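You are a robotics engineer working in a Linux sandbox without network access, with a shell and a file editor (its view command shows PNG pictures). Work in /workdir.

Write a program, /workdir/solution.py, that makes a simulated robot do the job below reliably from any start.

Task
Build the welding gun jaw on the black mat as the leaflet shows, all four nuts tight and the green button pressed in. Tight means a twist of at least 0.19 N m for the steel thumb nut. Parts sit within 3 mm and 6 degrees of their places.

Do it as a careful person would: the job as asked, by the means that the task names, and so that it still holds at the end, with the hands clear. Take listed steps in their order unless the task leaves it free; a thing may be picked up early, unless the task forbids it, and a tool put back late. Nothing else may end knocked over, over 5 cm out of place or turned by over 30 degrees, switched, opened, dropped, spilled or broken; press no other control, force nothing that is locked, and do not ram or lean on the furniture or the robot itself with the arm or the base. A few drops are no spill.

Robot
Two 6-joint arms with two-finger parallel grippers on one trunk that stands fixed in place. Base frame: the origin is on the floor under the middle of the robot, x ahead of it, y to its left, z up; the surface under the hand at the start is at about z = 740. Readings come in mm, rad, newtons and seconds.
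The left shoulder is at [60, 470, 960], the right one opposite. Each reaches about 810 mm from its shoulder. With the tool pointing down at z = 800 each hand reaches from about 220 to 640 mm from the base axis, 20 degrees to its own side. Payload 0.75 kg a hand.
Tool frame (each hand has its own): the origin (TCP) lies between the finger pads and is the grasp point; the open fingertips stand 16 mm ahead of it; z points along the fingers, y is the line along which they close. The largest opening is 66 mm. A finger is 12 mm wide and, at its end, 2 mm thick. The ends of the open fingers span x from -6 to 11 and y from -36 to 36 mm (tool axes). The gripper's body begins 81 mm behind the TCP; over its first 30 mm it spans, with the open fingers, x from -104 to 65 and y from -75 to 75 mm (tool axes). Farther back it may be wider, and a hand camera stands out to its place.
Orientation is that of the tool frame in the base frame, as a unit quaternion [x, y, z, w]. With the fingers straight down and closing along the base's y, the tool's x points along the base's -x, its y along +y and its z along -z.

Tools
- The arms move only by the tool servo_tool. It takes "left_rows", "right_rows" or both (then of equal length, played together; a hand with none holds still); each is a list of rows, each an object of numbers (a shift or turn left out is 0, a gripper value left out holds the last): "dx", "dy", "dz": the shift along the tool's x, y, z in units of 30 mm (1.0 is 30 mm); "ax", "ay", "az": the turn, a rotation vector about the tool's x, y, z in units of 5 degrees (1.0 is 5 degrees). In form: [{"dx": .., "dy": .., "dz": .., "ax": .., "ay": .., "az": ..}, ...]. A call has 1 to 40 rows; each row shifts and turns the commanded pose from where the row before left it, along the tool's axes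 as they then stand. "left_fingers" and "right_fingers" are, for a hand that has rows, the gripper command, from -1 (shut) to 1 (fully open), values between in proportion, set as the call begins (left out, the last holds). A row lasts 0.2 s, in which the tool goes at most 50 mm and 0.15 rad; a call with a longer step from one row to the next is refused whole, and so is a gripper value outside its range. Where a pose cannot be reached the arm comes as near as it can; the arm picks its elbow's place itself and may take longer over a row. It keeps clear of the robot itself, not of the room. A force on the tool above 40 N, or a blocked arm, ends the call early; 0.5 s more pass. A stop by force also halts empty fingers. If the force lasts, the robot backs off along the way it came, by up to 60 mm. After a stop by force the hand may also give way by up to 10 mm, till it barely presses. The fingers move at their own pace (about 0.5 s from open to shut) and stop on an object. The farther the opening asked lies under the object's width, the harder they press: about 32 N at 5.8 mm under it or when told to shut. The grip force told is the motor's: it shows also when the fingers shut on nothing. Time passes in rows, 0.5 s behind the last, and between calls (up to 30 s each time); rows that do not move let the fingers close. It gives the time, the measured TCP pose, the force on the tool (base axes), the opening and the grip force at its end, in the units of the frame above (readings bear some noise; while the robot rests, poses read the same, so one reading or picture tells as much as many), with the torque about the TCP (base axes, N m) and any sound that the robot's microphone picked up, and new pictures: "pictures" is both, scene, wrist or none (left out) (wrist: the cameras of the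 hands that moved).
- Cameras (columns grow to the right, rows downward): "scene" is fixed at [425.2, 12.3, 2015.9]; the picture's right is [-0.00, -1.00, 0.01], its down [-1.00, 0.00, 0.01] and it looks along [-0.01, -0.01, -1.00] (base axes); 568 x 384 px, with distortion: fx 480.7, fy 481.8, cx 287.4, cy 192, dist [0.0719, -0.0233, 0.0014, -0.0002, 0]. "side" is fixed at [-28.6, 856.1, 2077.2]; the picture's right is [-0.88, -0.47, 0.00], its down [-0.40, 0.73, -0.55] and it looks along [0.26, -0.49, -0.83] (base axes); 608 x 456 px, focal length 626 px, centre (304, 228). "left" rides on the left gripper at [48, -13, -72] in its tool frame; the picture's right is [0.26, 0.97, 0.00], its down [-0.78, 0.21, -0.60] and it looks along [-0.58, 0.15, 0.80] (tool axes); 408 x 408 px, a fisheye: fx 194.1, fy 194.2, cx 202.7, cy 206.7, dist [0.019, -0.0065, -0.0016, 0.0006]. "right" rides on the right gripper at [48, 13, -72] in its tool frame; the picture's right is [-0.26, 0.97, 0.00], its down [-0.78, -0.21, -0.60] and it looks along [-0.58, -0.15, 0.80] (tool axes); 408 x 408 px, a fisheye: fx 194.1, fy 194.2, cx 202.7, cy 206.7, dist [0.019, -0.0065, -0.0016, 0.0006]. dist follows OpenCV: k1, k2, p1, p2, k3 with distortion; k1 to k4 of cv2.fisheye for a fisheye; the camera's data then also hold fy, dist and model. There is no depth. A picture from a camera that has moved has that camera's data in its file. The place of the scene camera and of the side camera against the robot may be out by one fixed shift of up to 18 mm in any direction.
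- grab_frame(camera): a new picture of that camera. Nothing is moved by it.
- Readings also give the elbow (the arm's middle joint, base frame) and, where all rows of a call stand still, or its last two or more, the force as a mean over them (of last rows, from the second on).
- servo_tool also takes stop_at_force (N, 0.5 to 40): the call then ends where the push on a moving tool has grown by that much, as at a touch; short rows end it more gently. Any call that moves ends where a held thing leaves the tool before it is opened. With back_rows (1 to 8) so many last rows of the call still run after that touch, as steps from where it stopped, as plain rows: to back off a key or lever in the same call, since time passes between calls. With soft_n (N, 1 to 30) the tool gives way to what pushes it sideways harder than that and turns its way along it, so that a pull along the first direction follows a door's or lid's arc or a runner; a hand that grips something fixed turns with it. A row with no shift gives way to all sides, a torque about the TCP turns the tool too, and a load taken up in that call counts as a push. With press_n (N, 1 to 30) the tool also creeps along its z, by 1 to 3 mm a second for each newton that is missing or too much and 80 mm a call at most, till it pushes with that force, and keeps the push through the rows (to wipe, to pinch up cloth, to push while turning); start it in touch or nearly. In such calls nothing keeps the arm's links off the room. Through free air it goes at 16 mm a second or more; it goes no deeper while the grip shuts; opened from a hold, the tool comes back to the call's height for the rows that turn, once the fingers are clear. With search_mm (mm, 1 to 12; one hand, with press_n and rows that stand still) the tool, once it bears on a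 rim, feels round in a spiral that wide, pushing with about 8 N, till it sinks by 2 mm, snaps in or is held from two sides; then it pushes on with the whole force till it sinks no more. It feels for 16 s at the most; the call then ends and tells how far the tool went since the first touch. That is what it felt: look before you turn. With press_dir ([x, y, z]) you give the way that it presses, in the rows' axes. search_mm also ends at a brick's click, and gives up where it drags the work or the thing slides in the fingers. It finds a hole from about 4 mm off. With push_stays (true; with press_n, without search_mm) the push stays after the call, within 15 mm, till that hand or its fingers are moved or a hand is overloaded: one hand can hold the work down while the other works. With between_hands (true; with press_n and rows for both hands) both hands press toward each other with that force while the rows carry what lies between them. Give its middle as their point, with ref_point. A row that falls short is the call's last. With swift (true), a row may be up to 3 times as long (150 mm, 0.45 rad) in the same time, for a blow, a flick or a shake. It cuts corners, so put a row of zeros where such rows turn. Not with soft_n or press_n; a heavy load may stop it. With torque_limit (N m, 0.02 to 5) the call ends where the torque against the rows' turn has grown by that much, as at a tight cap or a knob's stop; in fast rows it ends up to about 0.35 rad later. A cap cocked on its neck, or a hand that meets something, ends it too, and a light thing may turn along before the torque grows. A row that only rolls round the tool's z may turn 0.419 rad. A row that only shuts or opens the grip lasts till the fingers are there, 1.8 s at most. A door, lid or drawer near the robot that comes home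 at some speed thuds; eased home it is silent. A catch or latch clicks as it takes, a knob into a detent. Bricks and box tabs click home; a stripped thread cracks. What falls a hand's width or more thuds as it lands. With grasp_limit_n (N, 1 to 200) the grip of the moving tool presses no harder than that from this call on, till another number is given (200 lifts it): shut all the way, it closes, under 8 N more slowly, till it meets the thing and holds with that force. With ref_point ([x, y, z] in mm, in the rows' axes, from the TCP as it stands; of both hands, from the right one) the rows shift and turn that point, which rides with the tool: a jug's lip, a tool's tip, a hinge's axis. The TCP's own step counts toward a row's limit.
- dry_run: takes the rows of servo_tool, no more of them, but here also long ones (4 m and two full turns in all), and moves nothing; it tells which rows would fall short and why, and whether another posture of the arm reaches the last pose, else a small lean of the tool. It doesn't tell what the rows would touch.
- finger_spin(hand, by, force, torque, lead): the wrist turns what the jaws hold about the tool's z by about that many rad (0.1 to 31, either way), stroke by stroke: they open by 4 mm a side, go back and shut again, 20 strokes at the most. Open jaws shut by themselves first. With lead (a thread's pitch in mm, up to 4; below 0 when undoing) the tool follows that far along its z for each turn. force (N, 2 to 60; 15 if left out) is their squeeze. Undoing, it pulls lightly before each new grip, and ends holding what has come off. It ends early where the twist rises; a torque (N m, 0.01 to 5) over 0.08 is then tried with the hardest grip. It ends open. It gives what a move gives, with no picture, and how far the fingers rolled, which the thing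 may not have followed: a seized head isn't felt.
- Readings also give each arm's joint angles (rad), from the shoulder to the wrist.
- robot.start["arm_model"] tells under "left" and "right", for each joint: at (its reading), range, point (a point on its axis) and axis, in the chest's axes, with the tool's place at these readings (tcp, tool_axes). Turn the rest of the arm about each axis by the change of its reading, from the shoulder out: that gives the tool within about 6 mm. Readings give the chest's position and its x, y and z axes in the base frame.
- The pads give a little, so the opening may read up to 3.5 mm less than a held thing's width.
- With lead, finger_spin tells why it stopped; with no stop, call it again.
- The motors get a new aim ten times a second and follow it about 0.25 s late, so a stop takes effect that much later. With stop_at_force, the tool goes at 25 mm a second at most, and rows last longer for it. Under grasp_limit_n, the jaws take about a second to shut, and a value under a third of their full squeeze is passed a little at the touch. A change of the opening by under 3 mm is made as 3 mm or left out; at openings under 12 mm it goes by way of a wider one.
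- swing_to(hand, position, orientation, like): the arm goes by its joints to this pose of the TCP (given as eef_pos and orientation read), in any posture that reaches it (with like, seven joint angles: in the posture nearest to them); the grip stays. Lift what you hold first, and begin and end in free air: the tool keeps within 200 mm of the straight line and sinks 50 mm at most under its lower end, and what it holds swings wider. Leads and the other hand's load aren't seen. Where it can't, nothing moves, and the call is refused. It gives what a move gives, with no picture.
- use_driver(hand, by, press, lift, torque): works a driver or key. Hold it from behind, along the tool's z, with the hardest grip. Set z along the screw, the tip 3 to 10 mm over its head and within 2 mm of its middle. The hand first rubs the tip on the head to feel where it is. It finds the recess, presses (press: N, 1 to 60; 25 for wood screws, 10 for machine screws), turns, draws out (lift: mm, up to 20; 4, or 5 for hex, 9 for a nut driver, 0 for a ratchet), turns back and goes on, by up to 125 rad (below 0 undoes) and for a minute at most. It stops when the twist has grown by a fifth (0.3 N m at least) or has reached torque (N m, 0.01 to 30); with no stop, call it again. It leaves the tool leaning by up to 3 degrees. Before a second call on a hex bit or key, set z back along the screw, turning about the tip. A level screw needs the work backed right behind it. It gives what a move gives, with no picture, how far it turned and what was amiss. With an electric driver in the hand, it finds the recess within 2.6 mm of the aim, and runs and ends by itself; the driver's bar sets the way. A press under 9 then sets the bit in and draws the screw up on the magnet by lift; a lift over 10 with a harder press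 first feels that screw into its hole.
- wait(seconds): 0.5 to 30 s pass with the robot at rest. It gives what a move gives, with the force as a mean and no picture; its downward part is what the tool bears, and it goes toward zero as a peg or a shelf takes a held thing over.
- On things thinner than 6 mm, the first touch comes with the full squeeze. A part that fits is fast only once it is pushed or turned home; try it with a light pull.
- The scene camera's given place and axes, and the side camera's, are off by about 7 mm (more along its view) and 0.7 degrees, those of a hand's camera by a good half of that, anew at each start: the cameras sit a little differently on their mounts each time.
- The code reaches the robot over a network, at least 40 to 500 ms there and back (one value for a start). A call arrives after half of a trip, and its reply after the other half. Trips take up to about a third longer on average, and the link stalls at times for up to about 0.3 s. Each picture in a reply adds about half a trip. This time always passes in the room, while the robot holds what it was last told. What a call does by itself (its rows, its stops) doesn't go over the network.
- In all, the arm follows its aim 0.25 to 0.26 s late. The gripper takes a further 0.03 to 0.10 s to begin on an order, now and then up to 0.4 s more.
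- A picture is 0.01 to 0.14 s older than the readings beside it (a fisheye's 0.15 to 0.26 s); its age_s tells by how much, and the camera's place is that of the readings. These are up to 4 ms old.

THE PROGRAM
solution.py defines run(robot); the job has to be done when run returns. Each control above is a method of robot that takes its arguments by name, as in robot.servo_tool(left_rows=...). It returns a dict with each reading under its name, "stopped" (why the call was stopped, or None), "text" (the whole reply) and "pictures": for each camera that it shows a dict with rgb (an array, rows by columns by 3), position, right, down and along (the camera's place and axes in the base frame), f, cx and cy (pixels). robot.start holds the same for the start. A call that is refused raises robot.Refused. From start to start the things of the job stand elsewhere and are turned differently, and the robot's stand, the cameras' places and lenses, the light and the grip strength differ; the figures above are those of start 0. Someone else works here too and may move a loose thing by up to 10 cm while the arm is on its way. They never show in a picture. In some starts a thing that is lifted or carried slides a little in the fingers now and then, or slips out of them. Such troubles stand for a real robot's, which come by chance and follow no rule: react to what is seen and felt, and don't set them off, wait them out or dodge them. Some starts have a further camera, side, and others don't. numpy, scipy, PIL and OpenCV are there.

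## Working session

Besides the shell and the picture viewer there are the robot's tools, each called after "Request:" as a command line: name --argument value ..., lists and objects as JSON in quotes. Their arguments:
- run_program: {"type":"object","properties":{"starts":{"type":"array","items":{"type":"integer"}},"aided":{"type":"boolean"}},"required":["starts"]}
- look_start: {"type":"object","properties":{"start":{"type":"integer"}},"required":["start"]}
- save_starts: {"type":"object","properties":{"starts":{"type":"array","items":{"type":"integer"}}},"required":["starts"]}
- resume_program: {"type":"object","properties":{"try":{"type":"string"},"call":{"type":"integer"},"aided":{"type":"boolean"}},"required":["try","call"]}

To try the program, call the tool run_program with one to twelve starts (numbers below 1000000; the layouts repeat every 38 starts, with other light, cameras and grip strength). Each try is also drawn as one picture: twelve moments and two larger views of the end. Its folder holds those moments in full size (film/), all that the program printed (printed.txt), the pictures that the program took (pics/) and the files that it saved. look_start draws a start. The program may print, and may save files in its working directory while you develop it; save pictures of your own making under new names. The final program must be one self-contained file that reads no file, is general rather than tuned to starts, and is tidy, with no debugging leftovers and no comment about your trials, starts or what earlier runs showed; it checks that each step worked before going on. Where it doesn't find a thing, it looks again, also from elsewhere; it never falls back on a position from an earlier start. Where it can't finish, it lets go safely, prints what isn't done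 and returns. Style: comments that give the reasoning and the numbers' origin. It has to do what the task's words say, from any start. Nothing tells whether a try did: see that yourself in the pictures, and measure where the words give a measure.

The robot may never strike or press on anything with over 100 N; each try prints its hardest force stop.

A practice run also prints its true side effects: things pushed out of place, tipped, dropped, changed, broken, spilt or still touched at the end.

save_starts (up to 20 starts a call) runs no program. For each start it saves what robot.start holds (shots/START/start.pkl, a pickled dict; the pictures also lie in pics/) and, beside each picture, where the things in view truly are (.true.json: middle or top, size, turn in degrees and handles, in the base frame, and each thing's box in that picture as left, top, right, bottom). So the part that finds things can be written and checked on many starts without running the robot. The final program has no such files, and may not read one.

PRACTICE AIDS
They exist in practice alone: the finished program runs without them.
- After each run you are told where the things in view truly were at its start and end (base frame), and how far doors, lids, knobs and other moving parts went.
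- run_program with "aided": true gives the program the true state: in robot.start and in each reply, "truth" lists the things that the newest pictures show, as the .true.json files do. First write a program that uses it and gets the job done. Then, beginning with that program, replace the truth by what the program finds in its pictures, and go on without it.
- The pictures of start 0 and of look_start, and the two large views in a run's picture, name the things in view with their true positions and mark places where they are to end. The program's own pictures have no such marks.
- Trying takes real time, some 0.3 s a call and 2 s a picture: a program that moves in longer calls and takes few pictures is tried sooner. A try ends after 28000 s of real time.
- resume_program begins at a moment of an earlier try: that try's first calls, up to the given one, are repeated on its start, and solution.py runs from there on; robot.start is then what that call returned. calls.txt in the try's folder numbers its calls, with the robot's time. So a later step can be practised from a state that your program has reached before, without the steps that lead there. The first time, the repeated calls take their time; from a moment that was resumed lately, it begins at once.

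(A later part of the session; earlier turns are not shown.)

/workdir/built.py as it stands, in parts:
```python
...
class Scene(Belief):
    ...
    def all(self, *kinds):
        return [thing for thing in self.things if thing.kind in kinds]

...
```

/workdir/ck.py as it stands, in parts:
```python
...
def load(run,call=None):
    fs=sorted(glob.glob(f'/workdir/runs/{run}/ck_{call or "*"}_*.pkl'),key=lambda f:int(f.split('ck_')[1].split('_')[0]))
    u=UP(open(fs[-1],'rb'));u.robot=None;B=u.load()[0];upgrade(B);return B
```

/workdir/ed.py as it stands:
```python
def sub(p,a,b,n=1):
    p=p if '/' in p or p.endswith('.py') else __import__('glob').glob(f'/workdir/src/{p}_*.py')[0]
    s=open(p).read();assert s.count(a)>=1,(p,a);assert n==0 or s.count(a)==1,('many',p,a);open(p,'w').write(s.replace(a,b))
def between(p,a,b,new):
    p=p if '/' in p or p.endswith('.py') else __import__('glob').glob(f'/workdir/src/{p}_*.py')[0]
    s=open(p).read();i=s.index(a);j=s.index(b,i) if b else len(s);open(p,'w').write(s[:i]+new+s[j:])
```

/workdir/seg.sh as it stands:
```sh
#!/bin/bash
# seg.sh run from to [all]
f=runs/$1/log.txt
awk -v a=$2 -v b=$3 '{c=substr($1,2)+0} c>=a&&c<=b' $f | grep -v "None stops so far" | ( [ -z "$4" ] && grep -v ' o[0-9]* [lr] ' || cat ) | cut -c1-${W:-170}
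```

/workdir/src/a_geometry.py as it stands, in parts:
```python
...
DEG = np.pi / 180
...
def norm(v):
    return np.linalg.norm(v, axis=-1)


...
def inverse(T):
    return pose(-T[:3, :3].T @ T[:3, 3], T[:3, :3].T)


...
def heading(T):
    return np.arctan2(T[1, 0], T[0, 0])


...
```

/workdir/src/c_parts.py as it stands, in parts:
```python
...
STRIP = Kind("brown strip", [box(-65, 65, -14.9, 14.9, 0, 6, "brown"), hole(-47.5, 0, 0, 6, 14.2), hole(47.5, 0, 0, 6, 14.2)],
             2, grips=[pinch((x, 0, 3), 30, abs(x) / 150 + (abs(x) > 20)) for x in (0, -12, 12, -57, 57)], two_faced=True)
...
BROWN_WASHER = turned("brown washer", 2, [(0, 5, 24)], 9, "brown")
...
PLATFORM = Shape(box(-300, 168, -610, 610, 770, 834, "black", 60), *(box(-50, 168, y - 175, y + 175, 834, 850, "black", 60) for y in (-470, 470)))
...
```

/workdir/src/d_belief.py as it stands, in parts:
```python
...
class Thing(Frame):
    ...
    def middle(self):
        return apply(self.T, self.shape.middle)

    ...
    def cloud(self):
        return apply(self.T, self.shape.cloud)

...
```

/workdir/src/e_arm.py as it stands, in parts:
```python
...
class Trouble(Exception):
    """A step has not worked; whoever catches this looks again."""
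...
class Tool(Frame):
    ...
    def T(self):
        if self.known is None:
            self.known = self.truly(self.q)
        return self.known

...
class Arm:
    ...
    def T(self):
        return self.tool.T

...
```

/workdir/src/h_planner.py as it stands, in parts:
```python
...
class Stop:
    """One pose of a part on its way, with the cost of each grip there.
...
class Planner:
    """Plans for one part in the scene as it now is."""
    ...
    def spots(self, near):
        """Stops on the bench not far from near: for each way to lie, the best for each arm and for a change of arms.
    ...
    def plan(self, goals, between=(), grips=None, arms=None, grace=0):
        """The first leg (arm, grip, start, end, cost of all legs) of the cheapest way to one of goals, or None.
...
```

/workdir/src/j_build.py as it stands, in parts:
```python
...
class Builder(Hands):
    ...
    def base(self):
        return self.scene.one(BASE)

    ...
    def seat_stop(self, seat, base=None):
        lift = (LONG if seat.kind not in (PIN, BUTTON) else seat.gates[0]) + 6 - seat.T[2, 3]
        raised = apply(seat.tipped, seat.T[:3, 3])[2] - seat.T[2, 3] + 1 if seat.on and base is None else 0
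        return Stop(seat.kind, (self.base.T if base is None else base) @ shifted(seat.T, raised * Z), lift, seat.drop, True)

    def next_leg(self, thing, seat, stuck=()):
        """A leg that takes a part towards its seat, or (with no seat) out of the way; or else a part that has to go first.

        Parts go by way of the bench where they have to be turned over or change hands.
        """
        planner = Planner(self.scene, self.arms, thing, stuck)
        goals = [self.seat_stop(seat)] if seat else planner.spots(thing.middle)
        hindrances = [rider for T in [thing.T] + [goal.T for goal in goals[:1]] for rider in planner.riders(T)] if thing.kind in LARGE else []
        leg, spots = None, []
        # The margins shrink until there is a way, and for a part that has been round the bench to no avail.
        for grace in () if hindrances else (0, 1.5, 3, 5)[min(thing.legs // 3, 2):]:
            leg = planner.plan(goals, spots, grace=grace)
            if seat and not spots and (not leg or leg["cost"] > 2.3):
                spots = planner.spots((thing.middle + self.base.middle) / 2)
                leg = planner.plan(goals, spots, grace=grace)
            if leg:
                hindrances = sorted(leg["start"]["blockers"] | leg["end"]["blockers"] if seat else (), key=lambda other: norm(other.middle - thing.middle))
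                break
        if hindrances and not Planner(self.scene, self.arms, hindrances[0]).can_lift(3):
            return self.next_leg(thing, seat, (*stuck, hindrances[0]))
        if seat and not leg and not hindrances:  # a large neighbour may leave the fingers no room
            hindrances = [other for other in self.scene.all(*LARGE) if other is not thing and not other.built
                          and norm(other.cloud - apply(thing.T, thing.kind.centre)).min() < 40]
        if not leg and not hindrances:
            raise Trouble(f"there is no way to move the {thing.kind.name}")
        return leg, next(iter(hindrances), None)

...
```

```bash
cd /workdir && ./seg.sh 058_start157 95 143 | head -70; ls runs/058_start157/*.pkl runs/058_start159/ck*.pkl; cat x4.py; sed -n 1,80p dv.py; ls *.py | tr '\n' ' '
```

```text
[95 328s]      gate 62.0 h 11.2 miss [-0.76 -0.62  1.39 -0.39 -1.09]
[97 331s]   RESULT [-0.39 -0.04  0.84] z 8.8 tilt 0.4 base [407.65 116.92] -87.3
[97 331s] SEAT 3 white washer wall 519 cpu 59
[99 339s]   confirm white washer True [559. 323. 768.] [('washer', 192, 0.84, 0), ('washer', 185, 0.53, 19), ('washer', 98, 0.3, 56)] cpu0.8
[99 339s]   plan left g0 cost 1.48 tilt 15 q6 -2 open 64 rise 0.0  -> GOAL [463.  -1. 751.] tilt 15 q6 -9 open 64 rise 2.9  cpu0.1
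[103 347s]   hold w45.5 mid [ 3.97  0.01 14.13] left 32.8
[104 349s]   plan left g4 cost 1.36  -> GOAL [463.  -1. 751.] tilt 15 q6 -9 open 62 rise 2.8  cpu0.0
[106 355s]      gate 38.0 h 70.1 miss [ 2.03 -1.06 -0.17 -0.02 -0.09]
[107 357s]      gate 38.0 h 40.4 miss [ 0.58 -0.26  0.52 -0.04  0.14]
[108 360s]      gate 38.0 h 31.3 miss [ 1.23  0.5   0.55 -0.33  0.12]
[109 362s]      gate 38.0 h 14.3 miss [-0.53 -0.14  0.37 -0.35  0.25]
[110 363s]      gate 38.0 h 11.0 miss [ 0.8   1.23  0.77 -0.61  0.03]
[112 367s]   RESULT [-0.03  0.37 -0.41] z 7.6 tilt 0.6 base [407.37 117.66] -87.4
[112 367s] SEAT 4 brown strip wall 564 cpu 61
[116 387s]   plan NONE cpu0.2
[116 387s]   plan NONE cpu0.5
[116 387s]   plan NONE cpu0.6
[116 387s]   plan NONE cpu0.6
[116 387s]   plan right g5 cost 2.31 tilt 22 q6 -169 open 46 rise 1.2  -> GOAL [410.  70. 751.] tilt 22 q6 -45 open 46 rise 1.5  cpu0.2
[121 406s]   hold w28.9 mid [14.66  0.01 11.36] right 33.2
[122 408s]   plan right g4 cost 1.81  -> GOAL [410.  70. 751.] tilt 30 q6 -55 open 46 rise 1.9  cpu0.0
[123 414s]    track brown strip 0.65
[123 414s]   plan NONE cpu0.0
[123 414s]   BRING failed
[123 414s]   plan NONE cpu0.0
[123 414s]   BRING failed
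[129 441s]   plan NONE cpu0.2
[129 441s]   plan NONE cpu0.6
[129 441s]   plan NONE cpu0.7
[129 441s]   plan right g3 cost 2.91 tilt 21 q6 -167 open 46 rise 2.8  -> GOAL [409.  70. 751.] tilt 22 q6 -45 open 46 rise 3.4  cpu0.4
[134 460s]   hold w28.9 mid [14.51 -0.02 11.18] right 33.0
[135 461s]   plan right g4 cost 1.74  -> GOAL [409.  70. 751.] tilt 28 q6 -52 open 46 rise 2.4  cpu0.0
[136 468s]   plan NONE cpu0.0
[136 468s]   BRING failed
[136 468s]   plan NONE cpu0.0
[136 468s]   BRING failed
[142 495s]   plan NONE cpu0.2
[142 495s]   plan NONE cpu0.6
[142 495s]   plan NONE cpu0.7
[142 495s]   plan NONE cpu0.7
[142 495s]   plan NONE cpu0.9
[142 495s]   TROUBLE there is no way to move the brown strip
runs/058_start157/cf_30.pkl
runs/058_start157/cf_32.pkl
runs/058_start157/cf_34.pkl
runs/058_start157/cf_36.pkl
runs/058_start157/cf_47.pkl
runs/058_start157/cf_63.pkl
runs/058_start157/cf_79.pkl
runs/058_start157/cf_99.pkl
runs/058_start157/ck_112_366.9.pkl
runs/058_start157/ck_226_817.0.pkl
runs/058_start157/ck_34_150.9.pkl
runs/058_start157/ck_61_232.8.pkl
runs/058_start157/ck_77_275.8.pkl
runs/058_start157/ck_97_331.0.pkl
runs/058_start157/moves.pkl
runs/058_start157/survey.pkl
runs/058_start159/ck_110_402.7.pkl
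runs/058_start159/ck_125_444.8.pkl
runs/058_start159/ck_168_583.9.pkl
runs/058_start159/ck_175_603.6.pkl
runs/058_start159/ck_202_695.4.pkl
runs/058_start159/ck_219_746.4.pkl
runs/058_start159/ck_233_785.0.pkl
runs/058_start159/ck_265_884.1.pkl
runs/058_start159/ck_384_1299.5.pkl
runs/058_start159/ck_397_1341.3.pkl
runs/058_start159/ck_429_1448.1.pkl
runs/058_start159/ck_430_1449.5.pkl
runs/058_start159/ck_484_1641.4.pkl
runs/058_start159/ck_485_1642.8.pkl
runs/058_start159/ck_48_209.9.pkl
runs/058_start159/ck_556_1844.6.pkl
runs/058_start159/ck_80_321.0.pkl
runs/058_start159/ck_95_361.3.pkl
spy(Builder,'square_up',lambda s,r,dt:(say('  SQUARE',r,'lever',apply(s.scene.one(HOOKED).local,(0,50,6)),'yaw',round(heading(s.scene.one(HOOKED).local)/DEG,1),'cyl',s.scene.one(CYLINDER) and round(heading(s.scene.one(CYLINDER).local)/DEG,1)),truths(s,names='hooked'),truths(s,names='cylinder')))
def main(robot):
    B=start(robot);t=time.process_time()
    try: B.build()
    except Trouble as e: B.upset=True;say('GAVE UP',e);print('gave up',e);checkpoint(B,'fail')
    B.lost=[];B.leave();say('DONE',B.undone(),'cpu',time.process_time()-t);print('end',round(Dev.t),B.undone()[:3],[round(s.twist,2) for s in B.seats[15:19]])
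# dev harness: logs, overlays, checkpoints for resume
import pickle,time,os,re,sys,traceback,glob,copyreg
np.set_printoptions(precision=2,suppress=True,linewidth=170)
KINDS={k.name:k for k in list(globals().values()) if isinstance(k,Kind)}
class Dev:
    calls=0;n=0;B=None;log=None;t=0;t0=time.time();limit=3900;upto=-1
def say(*a):
    if Dev.log is None: Dev.log=open('log.txt','w')
    print(f'[{Dev.calls} {Dev.t:.0f}s]',*a,file=Dev.log,flush=True)
def extra(r): return ' | '.join(l for l in r['text'].split('\n') if not re.match(r'(left|right|chest|time)[_ :]',l))
def d6(v): return np.r_[v[:3],v[3:]/DEG]
class Abort(Exception): pass
class Counted:
    def __init__(s,r): s.r=r;s.start=r.start;s.Refused=r.Refused
    def __getattr__(s,n):
        def f(**k):
            if Dev.t>Dev.limit or Dev.t>1200+110*sum(x.done for x in Dev.B.seats)+150*sum(x.done for x in Dev.B.seats[15:]) or Dev.upto>0 and Dev.B.seats[Dev.upto].done if Dev.B else 0: raise Abort('time')
            if n!='dry_run': Dev.calls+=1
            r=getattr(s.r,n)(**k);Dev.t=r.get('time',Dev.t)
            if extra(r) and not re.match('stops so far: [0-9]+(, the hardest at [0-9]+ N)?$',extra(r)) or r.get('stopped'): say('   REPLY',n,r.get('stopped'),extra(r)[:400])
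            return r
        return f
class PK(pickle.Pickler):
    def persistent_id(s,o):
        if isinstance(o,Kind) and o.name in KINDS: return('k',o.name)
        if isinstance(o,Shape):
            for k in KINDS.values():
                if k.shape is o: return('s',k.name)
        if isinstance(o,Counted): return('r',0)
        if isinstance(o,type) and globals().get(o.__name__) is o and o.__module__==Kind.__module__: return('c',o.__name__)
        if o is Tool.Errors: return('e',0)
class UP(pickle.Unpickler):
    def persistent_load(s,p):
        return {'k':lambda:KINDS[p[1]],'s':lambda:KINDS[p[1]].shape,'r':lambda:s.robot,'c':lambda:globals()[p[1]],'e':lambda:Tool.Errors}[p[0]]()
def checkpoint(B,tag=''):
    for a in B.arms: a.reply={k:v for k,v in a.reply.items() if k!='pictures'}
    B.scene.answers=None
    PK(open(f'ck_{Dev.calls}_{Dev.t:.1f}.pkl','wb')).dump((B,Dev.calls,[[round(x,3) for x in B.last['%s_joint angles'%h]] for h in('left','right')] if hasattr(B,'last') else None));tag and say('CHECKPOINT',tag)
def restore(robot):
    t=robot.start['time']
    if t<1: return None
    fs=sorted(glob.glob(f'/workdir/runs/*/ck_*_{t:.1f}.pkl'),key=os.path.getmtime)
    if not fs:
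        fs=sorted(glob.glob(f'/workdir/runs/*/ck_*.pkl'),key=lambda f:abs(float(f[:-4].split('_')[-1])-t))[:6]
    best=None
    for f in fs:
        u=UP(open(f,'rb'));u.robot=robot;B,c,_=u.load();e=sum(abs(a.angles(robot.start)-a.q).sum() for a in B.arms)
        if best is None or e<=best[0]: best=(e,B,c,f)
    e,B,Dev.calls,f=best;say('restored',f,e)
    upgrade(B)
    for a in B.arms: a.read(robot.start)
    return B
def overlay(S,v,tag=''):
    im=cv2.resize(v.rgb,None,fx=2,fy=2,interpolation=cv2.INTER_CUBIC)
    for _,t,L in S.sightings(v,S.things,least=1):
        for p in v.pixels(L['points'])[::2]: cv2.circle(im,tuple(np.round(((p+.5)*2-.5)*4).astype(int)),3,(0,255,0) if t is v.arm.held else (255,0,255),-1,cv2.LINE_AA,2)
    cv2.imwrite(f'o{Dev.n:03d}.jpg',im[...,::-1],[cv2.IMWRITE_JPEG_QUALITY,80]);Dev.n+=1
def spy(cls,name,after=None,before=None):
    f=getattr(cls,name)
    def g(self,*a,**k):
        if before: before(self,*a,**k)
        t=time.process_time();r=f(self,*a,**k)
        if after: after(self,r,time.process_time()-t,*a,**k)
        return r
    setattr(cls,name,g)
def _look(s,v,dt,arm,unsure=None):
    m=v.steadied;say(f'   o{Dev.n} {arm.side[0]}',m and f'{m.share():.2f} s{np.sqrt(max(m.pull@m.steps,0)):.1f} n{len(m.sightings)}',f'F{arm.force} w{arm.width:.1f} z{arm.T[2,3]:.0f}',f'cpu{dt:.1f}');overlay(s.scene,v)
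spy(Hands,'look',_look)
spy(Finder,'identify',lambda s,r,dt,*a,**k:setattr(s,'answers',r))
spy(Hands,'track',lambda s,r,dt,t,*a,**k:(r<.7) and say(f'   track {t.kind.name} {r:.2f}'))
def _plan(s,r,dt,goals,between=(),grips=None,arms=None,grace=0):
    if not r: return say(f'  plan NONE cpu{dt:.1f}')
    f=lambda e:f"tilt {np.arccos(-e['tool'][2,2])/DEG:.0f} q6 {r['arm'].tool.solve(e['tool'])[5]/DEG:.0f} open {e['opening']:.0f} rise {e['rise']:.1f} {[b.kind.name for b in e['blockers']] or ''}" if e else ''
    say(f"  plan {r['arm'].side} g{grace} cost {r['cost']:.2f} {f(r['start'])} -> {'GOAL' if r['stop'] in goals else 'spot'} {r['stop'].T[:3,3].round()} {f(r['end'])} cpu{dt:.1f}")
spy(Planner,'plan',_plan)
spy(Finder,'confirm',lambda s,r,dt,t:say('  confirm',t.kind.name,r,t.middle.round(),[(k.name.split()[1],round(float(m)),round(float(sh),2),round(np.arccos(T[2,2])/DEG)) for m,sh,k,T in s.answers],f'cpu{dt:.1f}'))
spy(Hands,'take_hold',lambda s,r,dt,a,t:say(f'  hold w{a.width:.1f} mid',apply(t.local,t.shape.middle),a.side,a.reply[a.side+'_grip_force']))
def _follow(s,r,dt,path,*a,**k):
    if len(path) and s.aim is not None: Dev.moves.append(dict(side=s.side,path=np.array(path),q=s.q,cmd=s.tool.solve(s.aim),lean=s.lean.copy(),f=s.force,free=k.get('free',True),held=s.held and s.held.kind.name,call=Dev.calls,learned=s.learned+s.droop))
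Dev.moves=[]
aid.py built.py bundle.py ck.py crop.py dev.py dv.py e1.py e2.py e3.py e4.py e5.py e6.py e7.py e8.py e9.py ed.py exp_base.py fc.py fe.py fing.py half.py kin.py mk.py mo.py models_dev.py nutstat.py one.py p1.py p10.py p11.py p12.py p13.py p14.py p15.py p16.py p17.py p18.py p2.py p3.py p4.py p5.py p6.py p7.py p8.py p9.py sim.py solution.py t1.py t10.py t11.py t12.py t13.py t14.py t15.py t16.py t17.py t18.py t19.py t2.py t20.py t21.py t22.py t23.py t24.py t25.py t26.py t27.py t28.py t29.py t3.py t30.py t31.py t32.py t33.py t34.py t35.py t36.py t4.py t40.py t41.py t42.py t43.py t44.py t45.py t46.py t47.py t48.py t49.py t5.py t50.py t6.py t60.py t61.py t62.py t63.py t64.py t65.py t66.py t67.py t7.py t70.py t71.py t72.py t73.py t74.py t75.py t76.py t77.py t78.py t79.py t8.py t80.py t81.py t82.py t83.py t84.py t85.py t86.py t87.py t88.py t89.py t9.py t90.py t91.py t92.py t93.py tab.py undefined.py unused.py upto.py vis.py x1.py x10.py x11.py x12.py x13.py x14.py x2.py x3.py x4.py x5.py x6.py x7.py x8.py x9.py xl.py 
```

```bash
cd /workdir && cat ck.py; cat mk.py; sed -n 1,371p src/i_hands.py
```

```text
"""from ck import * ; B=load('013_start20',call) : offline access to a checkpoint with the present sources"""
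import glob,os
os.environ.setdefault('OPENBLAS_NUM_THREADS','1')
exec(compile(''.join(open(f).read() for f in sorted(glob.glob('/workdir/src/*.py')))+open('/workdir/dv.py').read(),'all','exec'))
import sys as _s;Dev.log=_s.stdout
import vis
def load(run,call=None):
    fs=sorted(glob.glob(f'/workdir/runs/{run}/ck_{call or "*"}_*.pkl'),key=lambda f:int(f.split('ck_')[1].split('_')[0]))
    u=UP(open(fs[-1],'rb'));u.robot=None;B=u.load()[0];upgrade(B);return B
"""python3 mk.py exp_file  -> solution.py = src/* + exp_file"""
import glob,sys,runpy
src=''.join(open(f).read() for f in sorted(glob.glob('/workdir/src/*.py')))
for f in sys.argv[1:]: src+='\n\n'+open(f).read()
open('/workdir/solution.py','w').write(src)
runpy.run_path('/workdir/solution.py')['run'];print('built')


# ----------------------------------------------------------------------------------------------
# Looking, travelling, picking up and putting down
# ----------------------------------------------------------------------------------------------
def leaning(lean, towards, looks):
    """The tool pointing down with its camera looking along azimuth looks, then leaned towards an azimuth."""
    return rot(np.array([np.sin(towards), -np.cos(towards), 0]) * lean) @ rot(Z * looks) @ DOWN


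def azimuth(v):
    return np.arctan2(v[1], v[0])


class Hands:
    def __init__(self, robot):
        self.scene = Finder()
        self.arms = [Arm(robot, self.scene, side) for side in ("left", "right")]
        self.busy = None  # the arm that is over the bench; the other one is parked
        self.lost = []  # (kind, last place) of the parts that have gone astray
        self.misses = {}  # how many searches in a row have failed, by kind
        self.upset = False  # a step has been broken off, and the hand is wherever that happened

    def ground(self, arm):
        return Ground([thing for thing in self.scene.things if thing is not arm.held])

    def home(self, arm):
        return pose((330, 640 * arm.sign, 1000), DOWN)

    def park(self):
        if self.busy:
            arm = self.busy
            arm.follow(self.ground(arm).route(arm, self.home(arm)), opening=OPEN)
            arm.swing(arm.q)
            self.busy = None

    def travel(self, arm, T, ground=None, **options):
        """Goes to T, or as near above it as is safe."""
        if self.busy is not arm:
            self.park()
        self.busy, ground = arm, ground or self.ground(arm)
        T = arm.within_reach(shifted(T, Z * max(ground.rise(arm, T), 0)))
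        return arm.follow(ground.route(arm, T), 32 if arm.held else 45, **options)

    def look(self, arm, unsure=None):
        """Learns from the picture of the arm's last move, or from a new one."""
        if arm.side not in (arm.reply.get("pictures") or {}):
            arm.follow([], picture=True)
        view = self.scene.take(arm, arm.reply["pictures"].pop(arm.side))
        view.steadied = self.scene.steady(view, (arm.held, unsure))
        if thing := arm.held:  # it may have slid along the pads, or swung between them; the spacer shows too little to tell
            pads = pose((PAD_X, 0, TIP_Z - 5))
            swung = [pads @ pose(R=rot(Y * swing * DEG)) @ inverse(pads) @ thing.local
                     for swing in ((0,) if thing.kind is SPACER else (0, 20, -20, 40, -40, 60, -60))]
            pivots = [carry((T - pads)[:3, 3]) for T in swung]
            self.track(thing, [view], others=[(T, M @ spread((4, 0.3, 4), (0.5, 10, 0.5)) @ M.T) for T, M in zip(swung, pivots)])
        return view

    def glance(self, arm, unsure=None):
        view = self.look(arm, unsure)
        self.scene.drop_views()
        return view

    def track(self, thing, views, least=0.45, others=()):
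        """Fits one thing to pictures, and gives the share of its lines found, or 0 if that isn't above least.

        Unless it plainly is where it should be, it is tried with more doubt, and then in others (pose, doubt).
        """
        believed, best = thing.local, (least,)
        doubt = about_middle(thing.kind, believed, thing.wobble(2.5, 4))
        for k, (T, extra) in enumerate([(believed, 0 * doubt), (believed, doubt), *others]):
            thing.local = T
            thing.loosen(extra)
            match = self.scene.fit(views, [thing], least=3)
            thing.loosen(-extra)
            worth = match.share() - 0.15 * (k > 1) if match else 0  # a wide search also finds chance likenesses
            if worth > best[0]:
                best = (worth, T, extra, match)
                if worth > 0.7:
                    break
        thing.local = believed
        if len(best) == 1:
            return 0
        _, thing.local, extra, match = best
        thing.loosen(extra)
        match.keep()
        return match.share()

    def viewpoint(self, arm, place, turn, back=45, height=60):
        """A pose from which the camera sees a place at a slant between the open fingers, turned so far from the arm's line.

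        Close to the robot's platform there is no room to stand back, and the hand goes farther round.
        """
        towards = azimuth(arm.radial(place))
        lean = np.arcsin(np.clip((norm((place - arm.tool.shoulder)[:2]) - back - 550) / HAND, 0, 0.55))
        for looks in towards + turn + np.copysign(35 * DEG, turn) * np.arange(4):
            position = place + height * Z - back * rot(Z * looks)[:, 0]
            if position[0] > 235:
                break
        return pose(position, leaning(lean, towards, looks))

    def round_about(self, place):
        """Five (arm, pose) stations that cover 15 cm round a place."""
        arm = self.nearest_arm(place)
        places = [place + rot(Z * azimuth(arm.radial(place))) @ (x, y, 0) for x, y in ((-70, -65), (-70, 65), (0, 0), (50, 65), (50, -65))]
        return [(arm, self.viewpoint(arm, place, turn * DEG, 30, 125)) for place, turn in zip(places, (25, -25, 0, -35, 35))]

    def visit(self, stations):
        """Takes views from some (arm, pose) stations."""
        ground = Ground(self.scene.things)
        self.scene.drop_views()
        for arm, T in stations:
            self.travel(arm, T, ground, picture=True, opening=OPEN)
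            self.look(arm)
        return self.scene.views

    def nearest_arm(self, place):
        """The busy arm if it reaches well enough."""
        return min(self.arms, key=lambda arm: max(norm((place - arm.tool.shoulder)[:2]), 640) + 10 * (arm is not self.busy) + 0.01 * norm(place - arm.tool.shoulder))

    def look_round(self, thing):
        """Takes views of a thing from two sides."""
        arm, thing.sure = self.nearest_arm(thing.middle), False
        turns = (35 * DEG, -35 * DEG)[::1 if arm.q[5] < 0 else -1]
        return self.visit([(arm, self.viewpoint(arm, thing.middle, turn, 45, 60 if thing.kind in SMALL else 100)) for turn in turns])

    def examine(self, thing):
        """Makes sure of what a loose thing is and how it lies, and tells whether it is there; if not, it is forgotten."""
        thing.missed += thing.faint  # any try that doesn't get hold of it speaks against it
        if thing.kind in SMALL and thing.missed > (3 if thing.faint else 1):
            self.scene.phantoms.append((thing.kind, thing.middle))
            self.lose(thing)
            return False
        views = self.look_round(thing)
        if thing.kind in SMALL:
            found = self.scene.confirm(thing) or not thing.doubtful and self.track(thing, views, 0.72)
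        else:
            if thing.kind is CYLINDER:
                self.scene.turn_about(thing)
            found = self.track(thing, views, 0.55)
        self.scene.drop_views()
        thing.sure = True
        if not found and thing.doubtful:
            self.scene.vacant.append(thing.middle)
            self.scene.forget(thing)
        elif not found:
            self.lose(thing)
        return found

    def stations(self, arm, again=False):
        """Rows of views that cover the bench: some looking ahead, and one back towards the robot.

        A second round stands between the places of the first and also looks farther out.
        """
        ys = np.array((620, 480, 340, 200, 60) if arm.sign > 0 else (-400, -240, -80)) - 70 * again
        rows = ((410, 0, 28), (520, 22, 28), (600, 35, 20), (350, 0, None)) if again else ((370, 0, 28), (540, 22, 28), (330, 0, None))
        for row, (x, lean, turn) in enumerate(rows):
            for i, y in enumerate(ys[::(-1) ** row]):
                towards = azimuth(arm.radial(np.array([x, y, 0])))
                looks = (-1) ** (i + again) * turn * DEG if turn else towards - arm.sign * (150 - 45 * (i % 2)) * DEG
                yield arm.within_reach(pose((x, y, 885), leaning(lean * DEG, towards, looks)))

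    def search(self, kind, near=None):
        """Looks for one more thing of a kind: round where it last was, closely at what is unexplained, and all over the bench."""
        scene, misses = self.scene, self.misses.get(kind, 0)
        real = lambda: sum(not thing.doubtful for thing in scene.all(kind))
        known = real()
        if misses or near is not None:
            scene.vacant = []
        rounds = [[] if near is None else self.round_about(near)]
        rounds += [[(arm, shifted(T, (-20 * misses, 25 * misses, 0))) for arm in self.arms for T in self.stations(arm, again)] for again in (True, False)]
        for k, stations in enumerate(rounds * (misses < 3)):
            if stations:
                relief = Relief(self.visit(stations))
                scene.find_small(relief) if kind in SMALL else scene.find_large(kind, relief, scene.views)
                scene.drop_views()
            if k == 1:  # a small part hardly stands out of the bright arms
                scene.unknown[6:6] = [apply(thing.T, (x, 0, 30)) for thing in scene.all(STRAIGHT, HOOKED) if not thing.built
                                      for x in ((0, 30, 60, 90, 120) if thing.kind is STRAIGHT else (-60, -30, 0, 25))]
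            for _ in range((8, 20, 8)[k] * (kind in SMALL)):
                scene.unknown = scene.unexplained(scene.unknown)
                doubtful = [thing for thing in scene.all(*SMALL) if thing.doubtful]
                if real() > known or not (doubtful or scene.unknown):
                    break
                if not doubtful:
                    place = scene.unknown.pop(0)
                    doubtful = [scene.put(kind, kind.resting(np.eye(3), *place[:2], place[2] - 8), scene.LOOSE)]
                    doubtful[0].doubtful = True
                self.examine(doubtful[0])
            # The longer nothing plain turns up, the fainter a likeness is worth a try.
            hunches = [hunch for hunch in scene.hunches if hunch[1] is kind and hunch[0] > (16, 13, 8)[k] and scene.has_room(*hunch[1:])]
            if real() == known and hunches:
                hunch = max(hunches, key=lambda hunch: hunch[0])
                scene.hunches = [other for other in scene.hunches if other is not hunch]
                thing = scene.put(kind, hunch[2], about_middle(kind, hunch[2], scene.LOOSE))
                thing.sure, thing.faint = False, True
            if real() > known:
                self.misses[kind] = 0
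                return
        self.misses[kind], scene.phantoms = misses + 1, []
        raise Trouble(f"the {kind.name} was not found")

    def take_stock(self):
        """Makes sure that every part is known before any is touched, since the hands can only keep clear of those."""
        scene = self.scene
        for thing in scene.all(*SMALL):
            if thing.doubtful:
                self.examine(thing)
        self.lost = [(kind, None) for kind in scene.lacking((*MOVABLE, TRAY))]
        return True

    def lose(self, thing):
        self.scene.drop_views()
        self.scene.forget(thing)
        self.lost.append((thing.kind, np.r_[thing.middle[:2], TABLE + 15]))

    def close_on(self, thing, leg):
        """Closes the fingers on a thing as a leg of a plan says."""
        arm, start = leg["arm"], leg["start"]
        grip = inverse(leg["seen at"]) @ start["tool"]
        arm.tried.append(start["tool"])
        self.travel(arm, thing.T @ grip, picture=True, opening=start["opening"])
        seen = self.track(thing, [self.look(arm, thing)], 0.5)
        self.scene.drop_views()
        thing.unseen = 0 if seen else thing.unseen + 1  # by the second time, it has been found again from two other sides
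        if thing.unseen == 1 or norm(thing.T[:3, 3] - leg["seen at"][:3, 3]) > 8:
            raise Trouble(f"the {thing.kind.name} has moved")
        arm.follow(arm.line(shifted(thing.T @ grip, 10 * along_pads(thing.T @ grip)), thing.T @ grip), 12, picture=True, free=False)
        self.glance(arm)
        miss = lambda: gap(arm.T, thing.T @ grip)[:3] @ arm.T[:3, :3]
        if (abs(miss()) > (1.5, 2.5, 1.0)).any():
            arm.follow(arm.line(thing.T @ grip), 12, free=False)
        if (abs(miss()) > (5, 7, 7.5 if thing.kind in (STRAIGHT, HOOKED, TOP) else 5)).any():
            raise Trouble(f"the hand does not get at the {thing.kind.name}")
        arm.servo([{}] * 3, opening=0)
        thing.missed += arm.width < 3
        if not -3.5 < arm.width - leg["width"] < 2.5:
            raise Trouble(f"the fingers shut to {arm.width:.0f} mm on the {thing.kind.name}")

    def take_hold(self, arm, thing):
        """The pads have centred the thing and squared it to themselves; the rest of its pose stays as seen."""
        arm.held, arm.held_width, arm.tool.payload = thing, arm.width, thing.kind.mass
        thing.sure, thing.faint, thing.missed, self.scene.hunches = False, False, 0, []
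        arm.source = dict(part=thing.T, tool=arm.T, rise=1.0, opening=arm.width + 10)
        thing.hang_on(arm.tool)
        thing.loosen(about_middle(thing.kind, thing.local, spread((0.5, 3, 0.5), (3, 1, 3))))
        R, point = thing.local[:3, :3], np.array([PAD_X, 0, TIP_Z - 5])
        if thing.kind.profile:
            centre = thing.local[:3, 3] + R[:, 2] * (R[:, 2] @ (point - thing.local[:3, 3]))
            square = [R[:, 2]]
        else:
            place = min((thing.local @ place for place, *_ in thing.kind.grips), key=lambda T: norm(T[:3, 3] - point) - 200 * abs(T[1, 1]))
            centre, square = place[:3, 3], [place[:3, 0], place[:3, 2]]
        J = np.zeros((1 + len(square), len(self.scene.P)))
        J[:, thing.slot] = [carry(centre - thing.local[:3, 3])[1]] + [np.r_[0, 0, 0, np.cross(axis, Y)] for axis in square]
        self.scene.observe(J, -np.r_[centre[1], np.array(square)[:, 1]], np.r_[0.3, [0.7 * DEG] * len(square)])

    def held_grip(self, arm):
        """The grip as it has turned out, in the form that the planner takes."""
        thing = arm.held
        if thing.kind.profile:
            side = thing.local[1, :3]
            thing.local = thing.local @ flat_pose(0, 0, 0, np.arctan2(-side[0], side[1]))
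        return dict(T=inverse(thing.local)[None], width=np.array([arm.width + 1]), cost=np.zeros(1))

    def let_go(self, arm, opening, parent=None):
        thing, arm.held, arm.tool.payload = arm.held, None, 0.0
        thing.hang_on(parent)
        arm.servo([{}] * 3, opening=opening)
        arm.droop[:] = 0
        return thing

    def lift(self, arm, height):
        """Raises the hand. A part that is too heavy so far out is first drawn nearer along the bench, the freest way."""
        T, ways = arm.T, []
        excess = lambda shift: arm.tool.strain(shifted(T, shift), arm.tool.payload) - arm.heavy - 0.3
        if arm.held and excess(0 * Z) > 0:
            ground, cloud = self.ground(arm), arm.held.cloud[::3]
            for turn in (0, 25, -25, 50, -50):
                shifts = np.outer(-5 * np.arange(1, 30), rot(Z * turn * DEG) @ arm.radial(T[:3, 3]))
                shifts = shifts[:1 + sum(excess(shift) > 0 for shift in shifts)]
                hits = sum((ground.under(cloud + shift, 3) > cloud[:, 2] + 5).sum() for shift in shifts)
                ways.append((hits + len(shifts), shifts[-1]))
            arm.follow(arm.line(shifted(T, min(ways, key=lambda way: way[0])[1] + 2 * Z)), 8, free=False)
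        arm.follow(arm.line(shifted(arm.T, height * Z)), 15, picture=True, free=False)
        self.glance(arm)

    def bring(self, arm, stops):
        """Takes the held part to above one of stops and gives the leg's end, or None if it can't be put there as it is held.

        A grip never turns out quite as planned, and the part may swing on the way.
        """
        thing = arm.held
        for _ in range(3):
            leg = Planner(self.scene, self.arms, thing).plan(stops, (), self.held_grip(arm), [arm], 4)
            if not leg:
                break
            grip = thing.local
            self.travel(arm, leg["end"]["tool"], picture=True)
            seen = thing in self.glance(arm).used or thing.kind in SMALL  # a small one may hardly show against the fingers
            if seen and norm(gap(grip, thing.local)[3:]) < 6 * DEG:
                return leg["end"]
        return None

    def put_down(self, arm, end):
        thing = arm.held
        target = end["part"] @ inverse(thing.local)
        try:
            arm.follow(arm.line(shifted(target, (6 + end["rise"]) * Z), shifted(target, (end["rise"] - 0.5) * Z)), 10, free=False)
        except Trouble:  # it has met something or slipped out, and is best left there
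            self.lose(self.let_go(arm, end["opening"]))
            raise
        self.let_go(arm, end["opening"]).legs += 1
        thing.reset(end["part"], about_middle(thing.kind, end["part"], RESTING + spread((2, 2, 0.5), (0, 0, 3))))
        arm.follow(arm.line(shifted(arm.T, 25 * along_pads(arm.T))), 15, free=False)

    def set_aside(self, arm):
        """Lays the held part on a free spot. If it hangs too askew for that, it goes back to where it came from."""
        thing = arm.held
        end = self.bring(arm, Planner(self.scene, self.arms, thing).spots(thing.middle))
        if not end:
            end = arm.source
            self.travel(arm, end["tool"])
            thing.local = inverse(end["tool"]) @ end["part"]  # the bench levels it again
        self.put_down(arm, end)

    def recover(self):
        """After a mishap: gets the busy hand up and empty."""
        arm = self.busy
        self.scene.drop_views()
        if arm is None:
            return
        arm.servo([{}] * 2)
        arm.aim = None
        if arm.emptied:
            self.lose(self.let_go(arm, OPEN / 2))
        elif not arm.held:
            arm.servo([{}] * 3, opening=arm.width + 8)
        try:
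            self.lift(arm, max(self.ground(arm).rise(arm, arm.T), 40))
        except Trouble:  # what does not come up stays behind, but is not let fall
            if arm.held and not arm.emptied:
                cloud = arm.held.cloud
                above = (cloud[:, 2] - self.ground(arm).under(cloud, 2)).min()
                arm.follow(arm.line(shifted(arm.T, -max(above - 2, 0) * Z)), 10, free=False)
            if arm.held:
                self.lose(self.let_go(arm, arm.width + 10))
            raise
        if arm.held:
            self.set_aside(arm)

    def persist(self, step, *arguments, patience=8):
        """Repeats a step until it says that it is done, clearing up after each mishap."""
        mishaps = []
        for _ in range(3 * patience):
            try:
                if self.upset:
                    self.recover()
                self.upset = False
                while self.lost:
                    kind, near = self.lost.pop()
                    if self.scene.lacking([kind]):
                        self.search(kind, near)
                if step(*arguments):
                    return
            except Trouble as trouble:
                self.upset = True
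                mishaps.append(str(trouble))
                if len(mishaps) >= patience:
                    break
        raise Trouble("; ".join(dict.fromkeys(mishaps)) or "the step came to no end")
```

```bash
cd /workdir && cat > t94.py <<'E'
from ck import *
B=load('058_start157',226)
S=B.scene
for t in S.all(STRIP): print(t.T[:3,3].round(), round(heading(t.T)/DEG), t.legs, t.built)
t=min(S.all(STRIP),key=lambda t:norm(t.middle-B.base.middle))
print([(o.kind.name,o.middle.round()) for o in S.things if norm(o.middle-t.middle)<150])
P=Planner(S,B.arms,t); spots=P.spots((t.middle+B.base.middle)/2); print(len(spots))
for g in (0,1.5,3,5,7,9,12):
    print('grace',g)
    P.plan([Stop(STRIP,t.T,drop=0.8)],grace=g)
    P.plan([B.seat_stop(B.seats[4])],spots,grace=g)
    P.plan(spots,grace=g)
print(PLATFORM.cloud.min(0),PLATFORM.cloud.max(0))
B=load('058_start159',556)
S=B.scene
for t in S.all(BROWN_WASHER): print(t.T[:3,3].round(), t.T[:3,2], t.legs, t.built, (inverse(B.base.T)@t.T)[:3,3])
t=min(S.all(BROWN_WASHER),key=lambda t:norm(t.middle-B.base.middle))
P=Planner(S,B.arms,t); spots=P.spots((t.middle+B.base.middle)/2); print(len(spots))
for g in (5,7,9,12,15):
    print('grace',g)
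    P.plan(spots,grace=g)
E
timeout 200 python3 t94.py 2>&1 | cut -c1-220; grep -n "def barred" -A14 src/e_arm.py; grep -n "PLATFORM" src/*.py | cut -c1-220
```

```text
[ 324. -472.  740.] 99 0 False
[ 232. -323.  742.] -168 2 False
[('brown strip', array([ 232., -323.,  745.])), ('air cylinder', array([ 316., -236.,  753.])), ('rack', array([ 275., -316.,  746.]))]
23
grace 0
[0 0s]   plan NONE cpu0.6
[0 0s]   plan NONE cpu0.8
[0 0s]   plan NONE cpu0.8
grace 1.5
[0 0s]   plan NONE cpu0.5
[0 0s]   plan NONE cpu0.9
[0 0s]   plan NONE cpu0.8
grace 3
[0 0s]   plan NONE cpu0.6
[0 0s]   plan NONE cpu1.0
[0 0s]   plan NONE cpu0.9
grace 5
[0 0s]   plan NONE cpu0.8
[0 0s]   plan NONE cpu1.1
[0 0s]   plan NONE cpu1.1
grace 7
[0 0s]   plan right g7 cost 2.01 tilt 13 q6 16 open 37 rise 7.8  -> GOAL [ 232. -323.  742.] tilt 13 q6 16 open 37 rise 7.8  cpu0.5
[0 0s]   plan right g7 cost 2.02 tilt 13 q6 16 open 37 rise 7.8  -> GOAL [409.  72. 751.] tilt 15 q6 138 open 46 rise 1.0  cpu0.3
[0 0s]   plan right g7 cost 1.73 tilt 13 q6 16 open 37 rise 7.8  -> GOAL [ 300. -160.  740.] tilt 15 q6 21 open 46 rise 1.0  cpu0.6
grace 9
[0 0s]   plan right g9 cost 1.96 tilt 13 q6 16 open 37 rise 8.1  -> GOAL [ 232. -323.  742.] tilt 13 q6 16 open 37 rise 8.1  cpu0.5
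[0 0s]   plan right g9 cost 2.02 tilt 13 q6 16 open 37 rise 7.8  -> GOAL [409.  72. 751.] tilt 15 q6 138 open 46 rise 1.0  cpu0.3
[0 0s]   plan right g9 cost 1.66 tilt 13 q6 16 open 37 rise 8.1  -> GOAL [ 300. -160.  740.] tilt 15 q6 21 open 46 rise 1.0  cpu0.6
grace 12
[0 0s]   plan right g12 cost 1.80 tilt 13 q6 16 open 46 rise 11.0  -> GOAL [ 232. -323.  742.] tilt 13 q6 16 open 46 rise 11.0  cpu0.7
[0 0s]   plan right g12 cost 1.93 tilt 13 q6 16 open 46 rise 10.5  -> GOAL [409.  72. 751.] tilt 15 q6 138 open 46 rise 1.0  cpu0.3
[0 0s]   plan right g12 cost 1.58 tilt 13 q6 16 open 46 rise 11.0  -> GOAL [ 300. -160.  740.] tilt 15 q6 21 open 46 rise 1.0  cpu0.6
[-300. -645.  770.] [168. 645. 850.]
[631. 290. 765.] [0.04 0.   1.  ] 0 False [-74.37 168.79  23.12]
[530. 237. 749.] [-0.32  0.71  0.63] 0 False [-20.45  68.7    5.84]
3
grace 5
[0 0s]   plan NONE cpu0.7
grace 7
[0 0s]   plan NONE cpu0.7
grace 9
[0 0s]   plan NONE cpu0.8
grace 12
[0 0s]   plan NONE cpu0.8
grace 15
[0 0s]   plan NONE cpu0.9
194:    def barred(self, T, points):
195-        """How much higher each of the gripper's points at T would have to be for the robot to let it go there.
196-
197-        It keeps its hands off its own platform by the joints' readings, however far off those are. The bounds are
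198-        dry_run's (x 183, z 838) and the further margin that a moving arm keeps.
199-        """
200-        if points[:, 0].min() > 240:
201-            return -np.inf
202-        read = apply(self.tool.chain(self.tool.readings_for(T))[0] @ inverse(T), points)
203-        return np.where(read[:, 0] < 184, 845 - read[:, 2], -np.inf)
204-
205-    def by_wrist(self, T, point):
206-        """The small motion (up or down, and a turn about point) after which T needs only the wrist's joints to move.
207-
208-        They have far less friction than the shoulder and the elbow.
src/c_parts.py:116:PLATFORM = Shape(box(-300, 168, -610, 610, 770, 834, "black", 60), *(box(-50, 168, y - 175, y + 175, 834, 850, "black", 60) for y in (-470, 470)))
src/h_planner.py:28:        for shape, T in [(PLATFORM, np.eye(4))] + [(thing.shape, thing.T) for thing in things]:
```

```bash
cd /workdir && cp -r src src_bak14 && python3 - <<'E'
from ed import *
sub('j','''        if not leg and not hindrances:
            raise Trouble(f"there is no way to move the {thing.kind.name}")
''','''        if not leg and not hindrances:  # the last resort uses up the 7 mm that the gripper's body is given all round
            leg = planner.plan(goals, spots, grace=7)
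            if not leg:
                raise Trouble(f"there is no way to move the {thing.kind.name}")
''')
E
cat > t95.py <<'E'
from ck import *
B=load('058_start157',226)
S=B.scene
t=min(S.all(STRIP),key=lambda t:norm(t.middle-B.base.middle))
print(B.next_leg(t,B.seats[4])[1])
E
timeout 100 python3 t95.py | cut -c1-200
for r in $(ls runs | cut -d_ -f1 | sort -u | tail -n 22); do n=$(ls -d runs/${r}_* | wc -l); echo -n "$r n=$n: "; for d in runs/${r}_*; do [ -f $d/log.txt ] && awk '/ SEAT /{if(!c0){c0=substr($1,2);w0=$(NF-2)} c=substr($1,2); w=$(NF-2)} END{if(c>c0+30) printf "%.1f(%d) ", (w-w0)/(c-c0), c-c0}' $d/log.txt; done; echo; done
```

```text
[0 0s]   plan NONE cpu0.4
[0 0s]   plan NONE cpu0.8
[0 0s]   plan NONE cpu0.8
[0 0s]   plan NONE cpu0.9
[0 0s]   plan NONE cpu1.2
[0 0s]   plan right g7 cost 2.02 tilt 13 q6 16 open 37 rise 7.8  -> GOAL [409.  72. 751.] tilt 15 q6 138 open 46 rise 1.0  cpu0.3
None
037 n=1: 
038 n=12: 
039 n=12: 
040 n=6: 0.0(573) 0.0(496) 
041 n=3: 
042 n=12: 5.3(848) 5.0(796) 4.6(57) 5.2(905) 5.7(628) 5.5(676) 5.1(42) 
043 n=4: 
044 n=1: 
045 n=12: 
046 n=1: 2.3(42) 
047 n=12: 3.8(772) 3.9(720) 4.0(664) 4.1(800) 3.7(713) 3.4(832) 3.8(743) 3.5(753) 3.6(653) 3.7(861) 
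048 n=1: 
049 n=1: 
050 n=1: 
051 n=1: 
052 n=1: 
053 n=1: 
054 n=1: 
055 n=1: 
056 n=12: 4.3(684) 4.1(758) 4.3(690) 4.3(679) 3.8(919) 4.0(716) 4.1(697) 4.2(715) 
057 n=12: 4.4(613) 3.2(42) 3.2(249) 4.1(833) 4.0(739) 4.1(891) 4.3(673) 4.6(841) 
058 n=11: 6.0(906) 5.7(829) 5.4(646) 5.8(679) 4.9(889) 5.2(706) 5.1(780) 5.0(900) 5.3(721) 
awk: cmd. line:1: (FILENAME=runs/045_start25/log.txt FNR=129) fatal: division by zero attempted
```

```bash
cd /workdir && python3 mk.py && grep -n -i -E "open\(|pickle|imwrite|truth|debug|trial|start [0-9]|layout|batch|earlier run|runs? show" solution.py | head; grep -n "print(" solution.py; sed -n 1,45p solution.py
```

```text
built
794:    The readings miss the truth by six joint offsets, four joints' sag under gravity and a shifted,
3153:            print("Going on although", trouble)
3191:        print("Giving up:", error)
3194:    print("Not done: " + ", ".join(undone) if undone else "The jaw is built, its nuts are tight and the button is in.")
import itertools
from collections import namedtuple

import cv2
import numpy as np

# ----------------------------------------------------------------------------------------------
# Rigid motions. Lengths are mm, angles rad, poses 4 x 4 matrices.
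# ----------------------------------------------------------------------------------------------
X, Y, Z = np.eye(3)
DEG = np.pi / 180
TABLE = 740.0  # the bench top, from the task's description


def norm(v):
    return np.linalg.norm(v, axis=-1)


def unit(v):
    v = np.asarray(v, float)
    return v / (norm(v)[..., None] + 1e-12)


def rot(v):
    return cv2.Rodrigues(np.asarray(v, float))[0]


def rotvec(R):
    v = np.array([R[2, 1] - R[1, 2], R[0, 2] - R[2, 0], R[1, 0] - R[0, 1]]) / 2
    s, c = norm(v), (np.trace(R[:3, :3]) - 1) / 2
    if s < 1e-6 and c < 0:
        return cv2.Rodrigues(np.ascontiguousarray(R[:3, :3]))[0].ravel()
    return v * (np.arctan2(s, c) / s if s > 1e-12 else 1.0)


def angle_between(a, b):
    return np.arctan2(norm(np.cross(a, b)), np.dot(a, b))


def turn_onto(a, b):
    """The least rotation that takes direction a onto b."""
    axis = np.cross(a, b)
    if norm(axis) < 1e-9:
        axis = np.cross(a, X if abs(unit(a)[0]) < 0.9 else Y)
    return rot(unit(axis) * angle_between(a, b))
```

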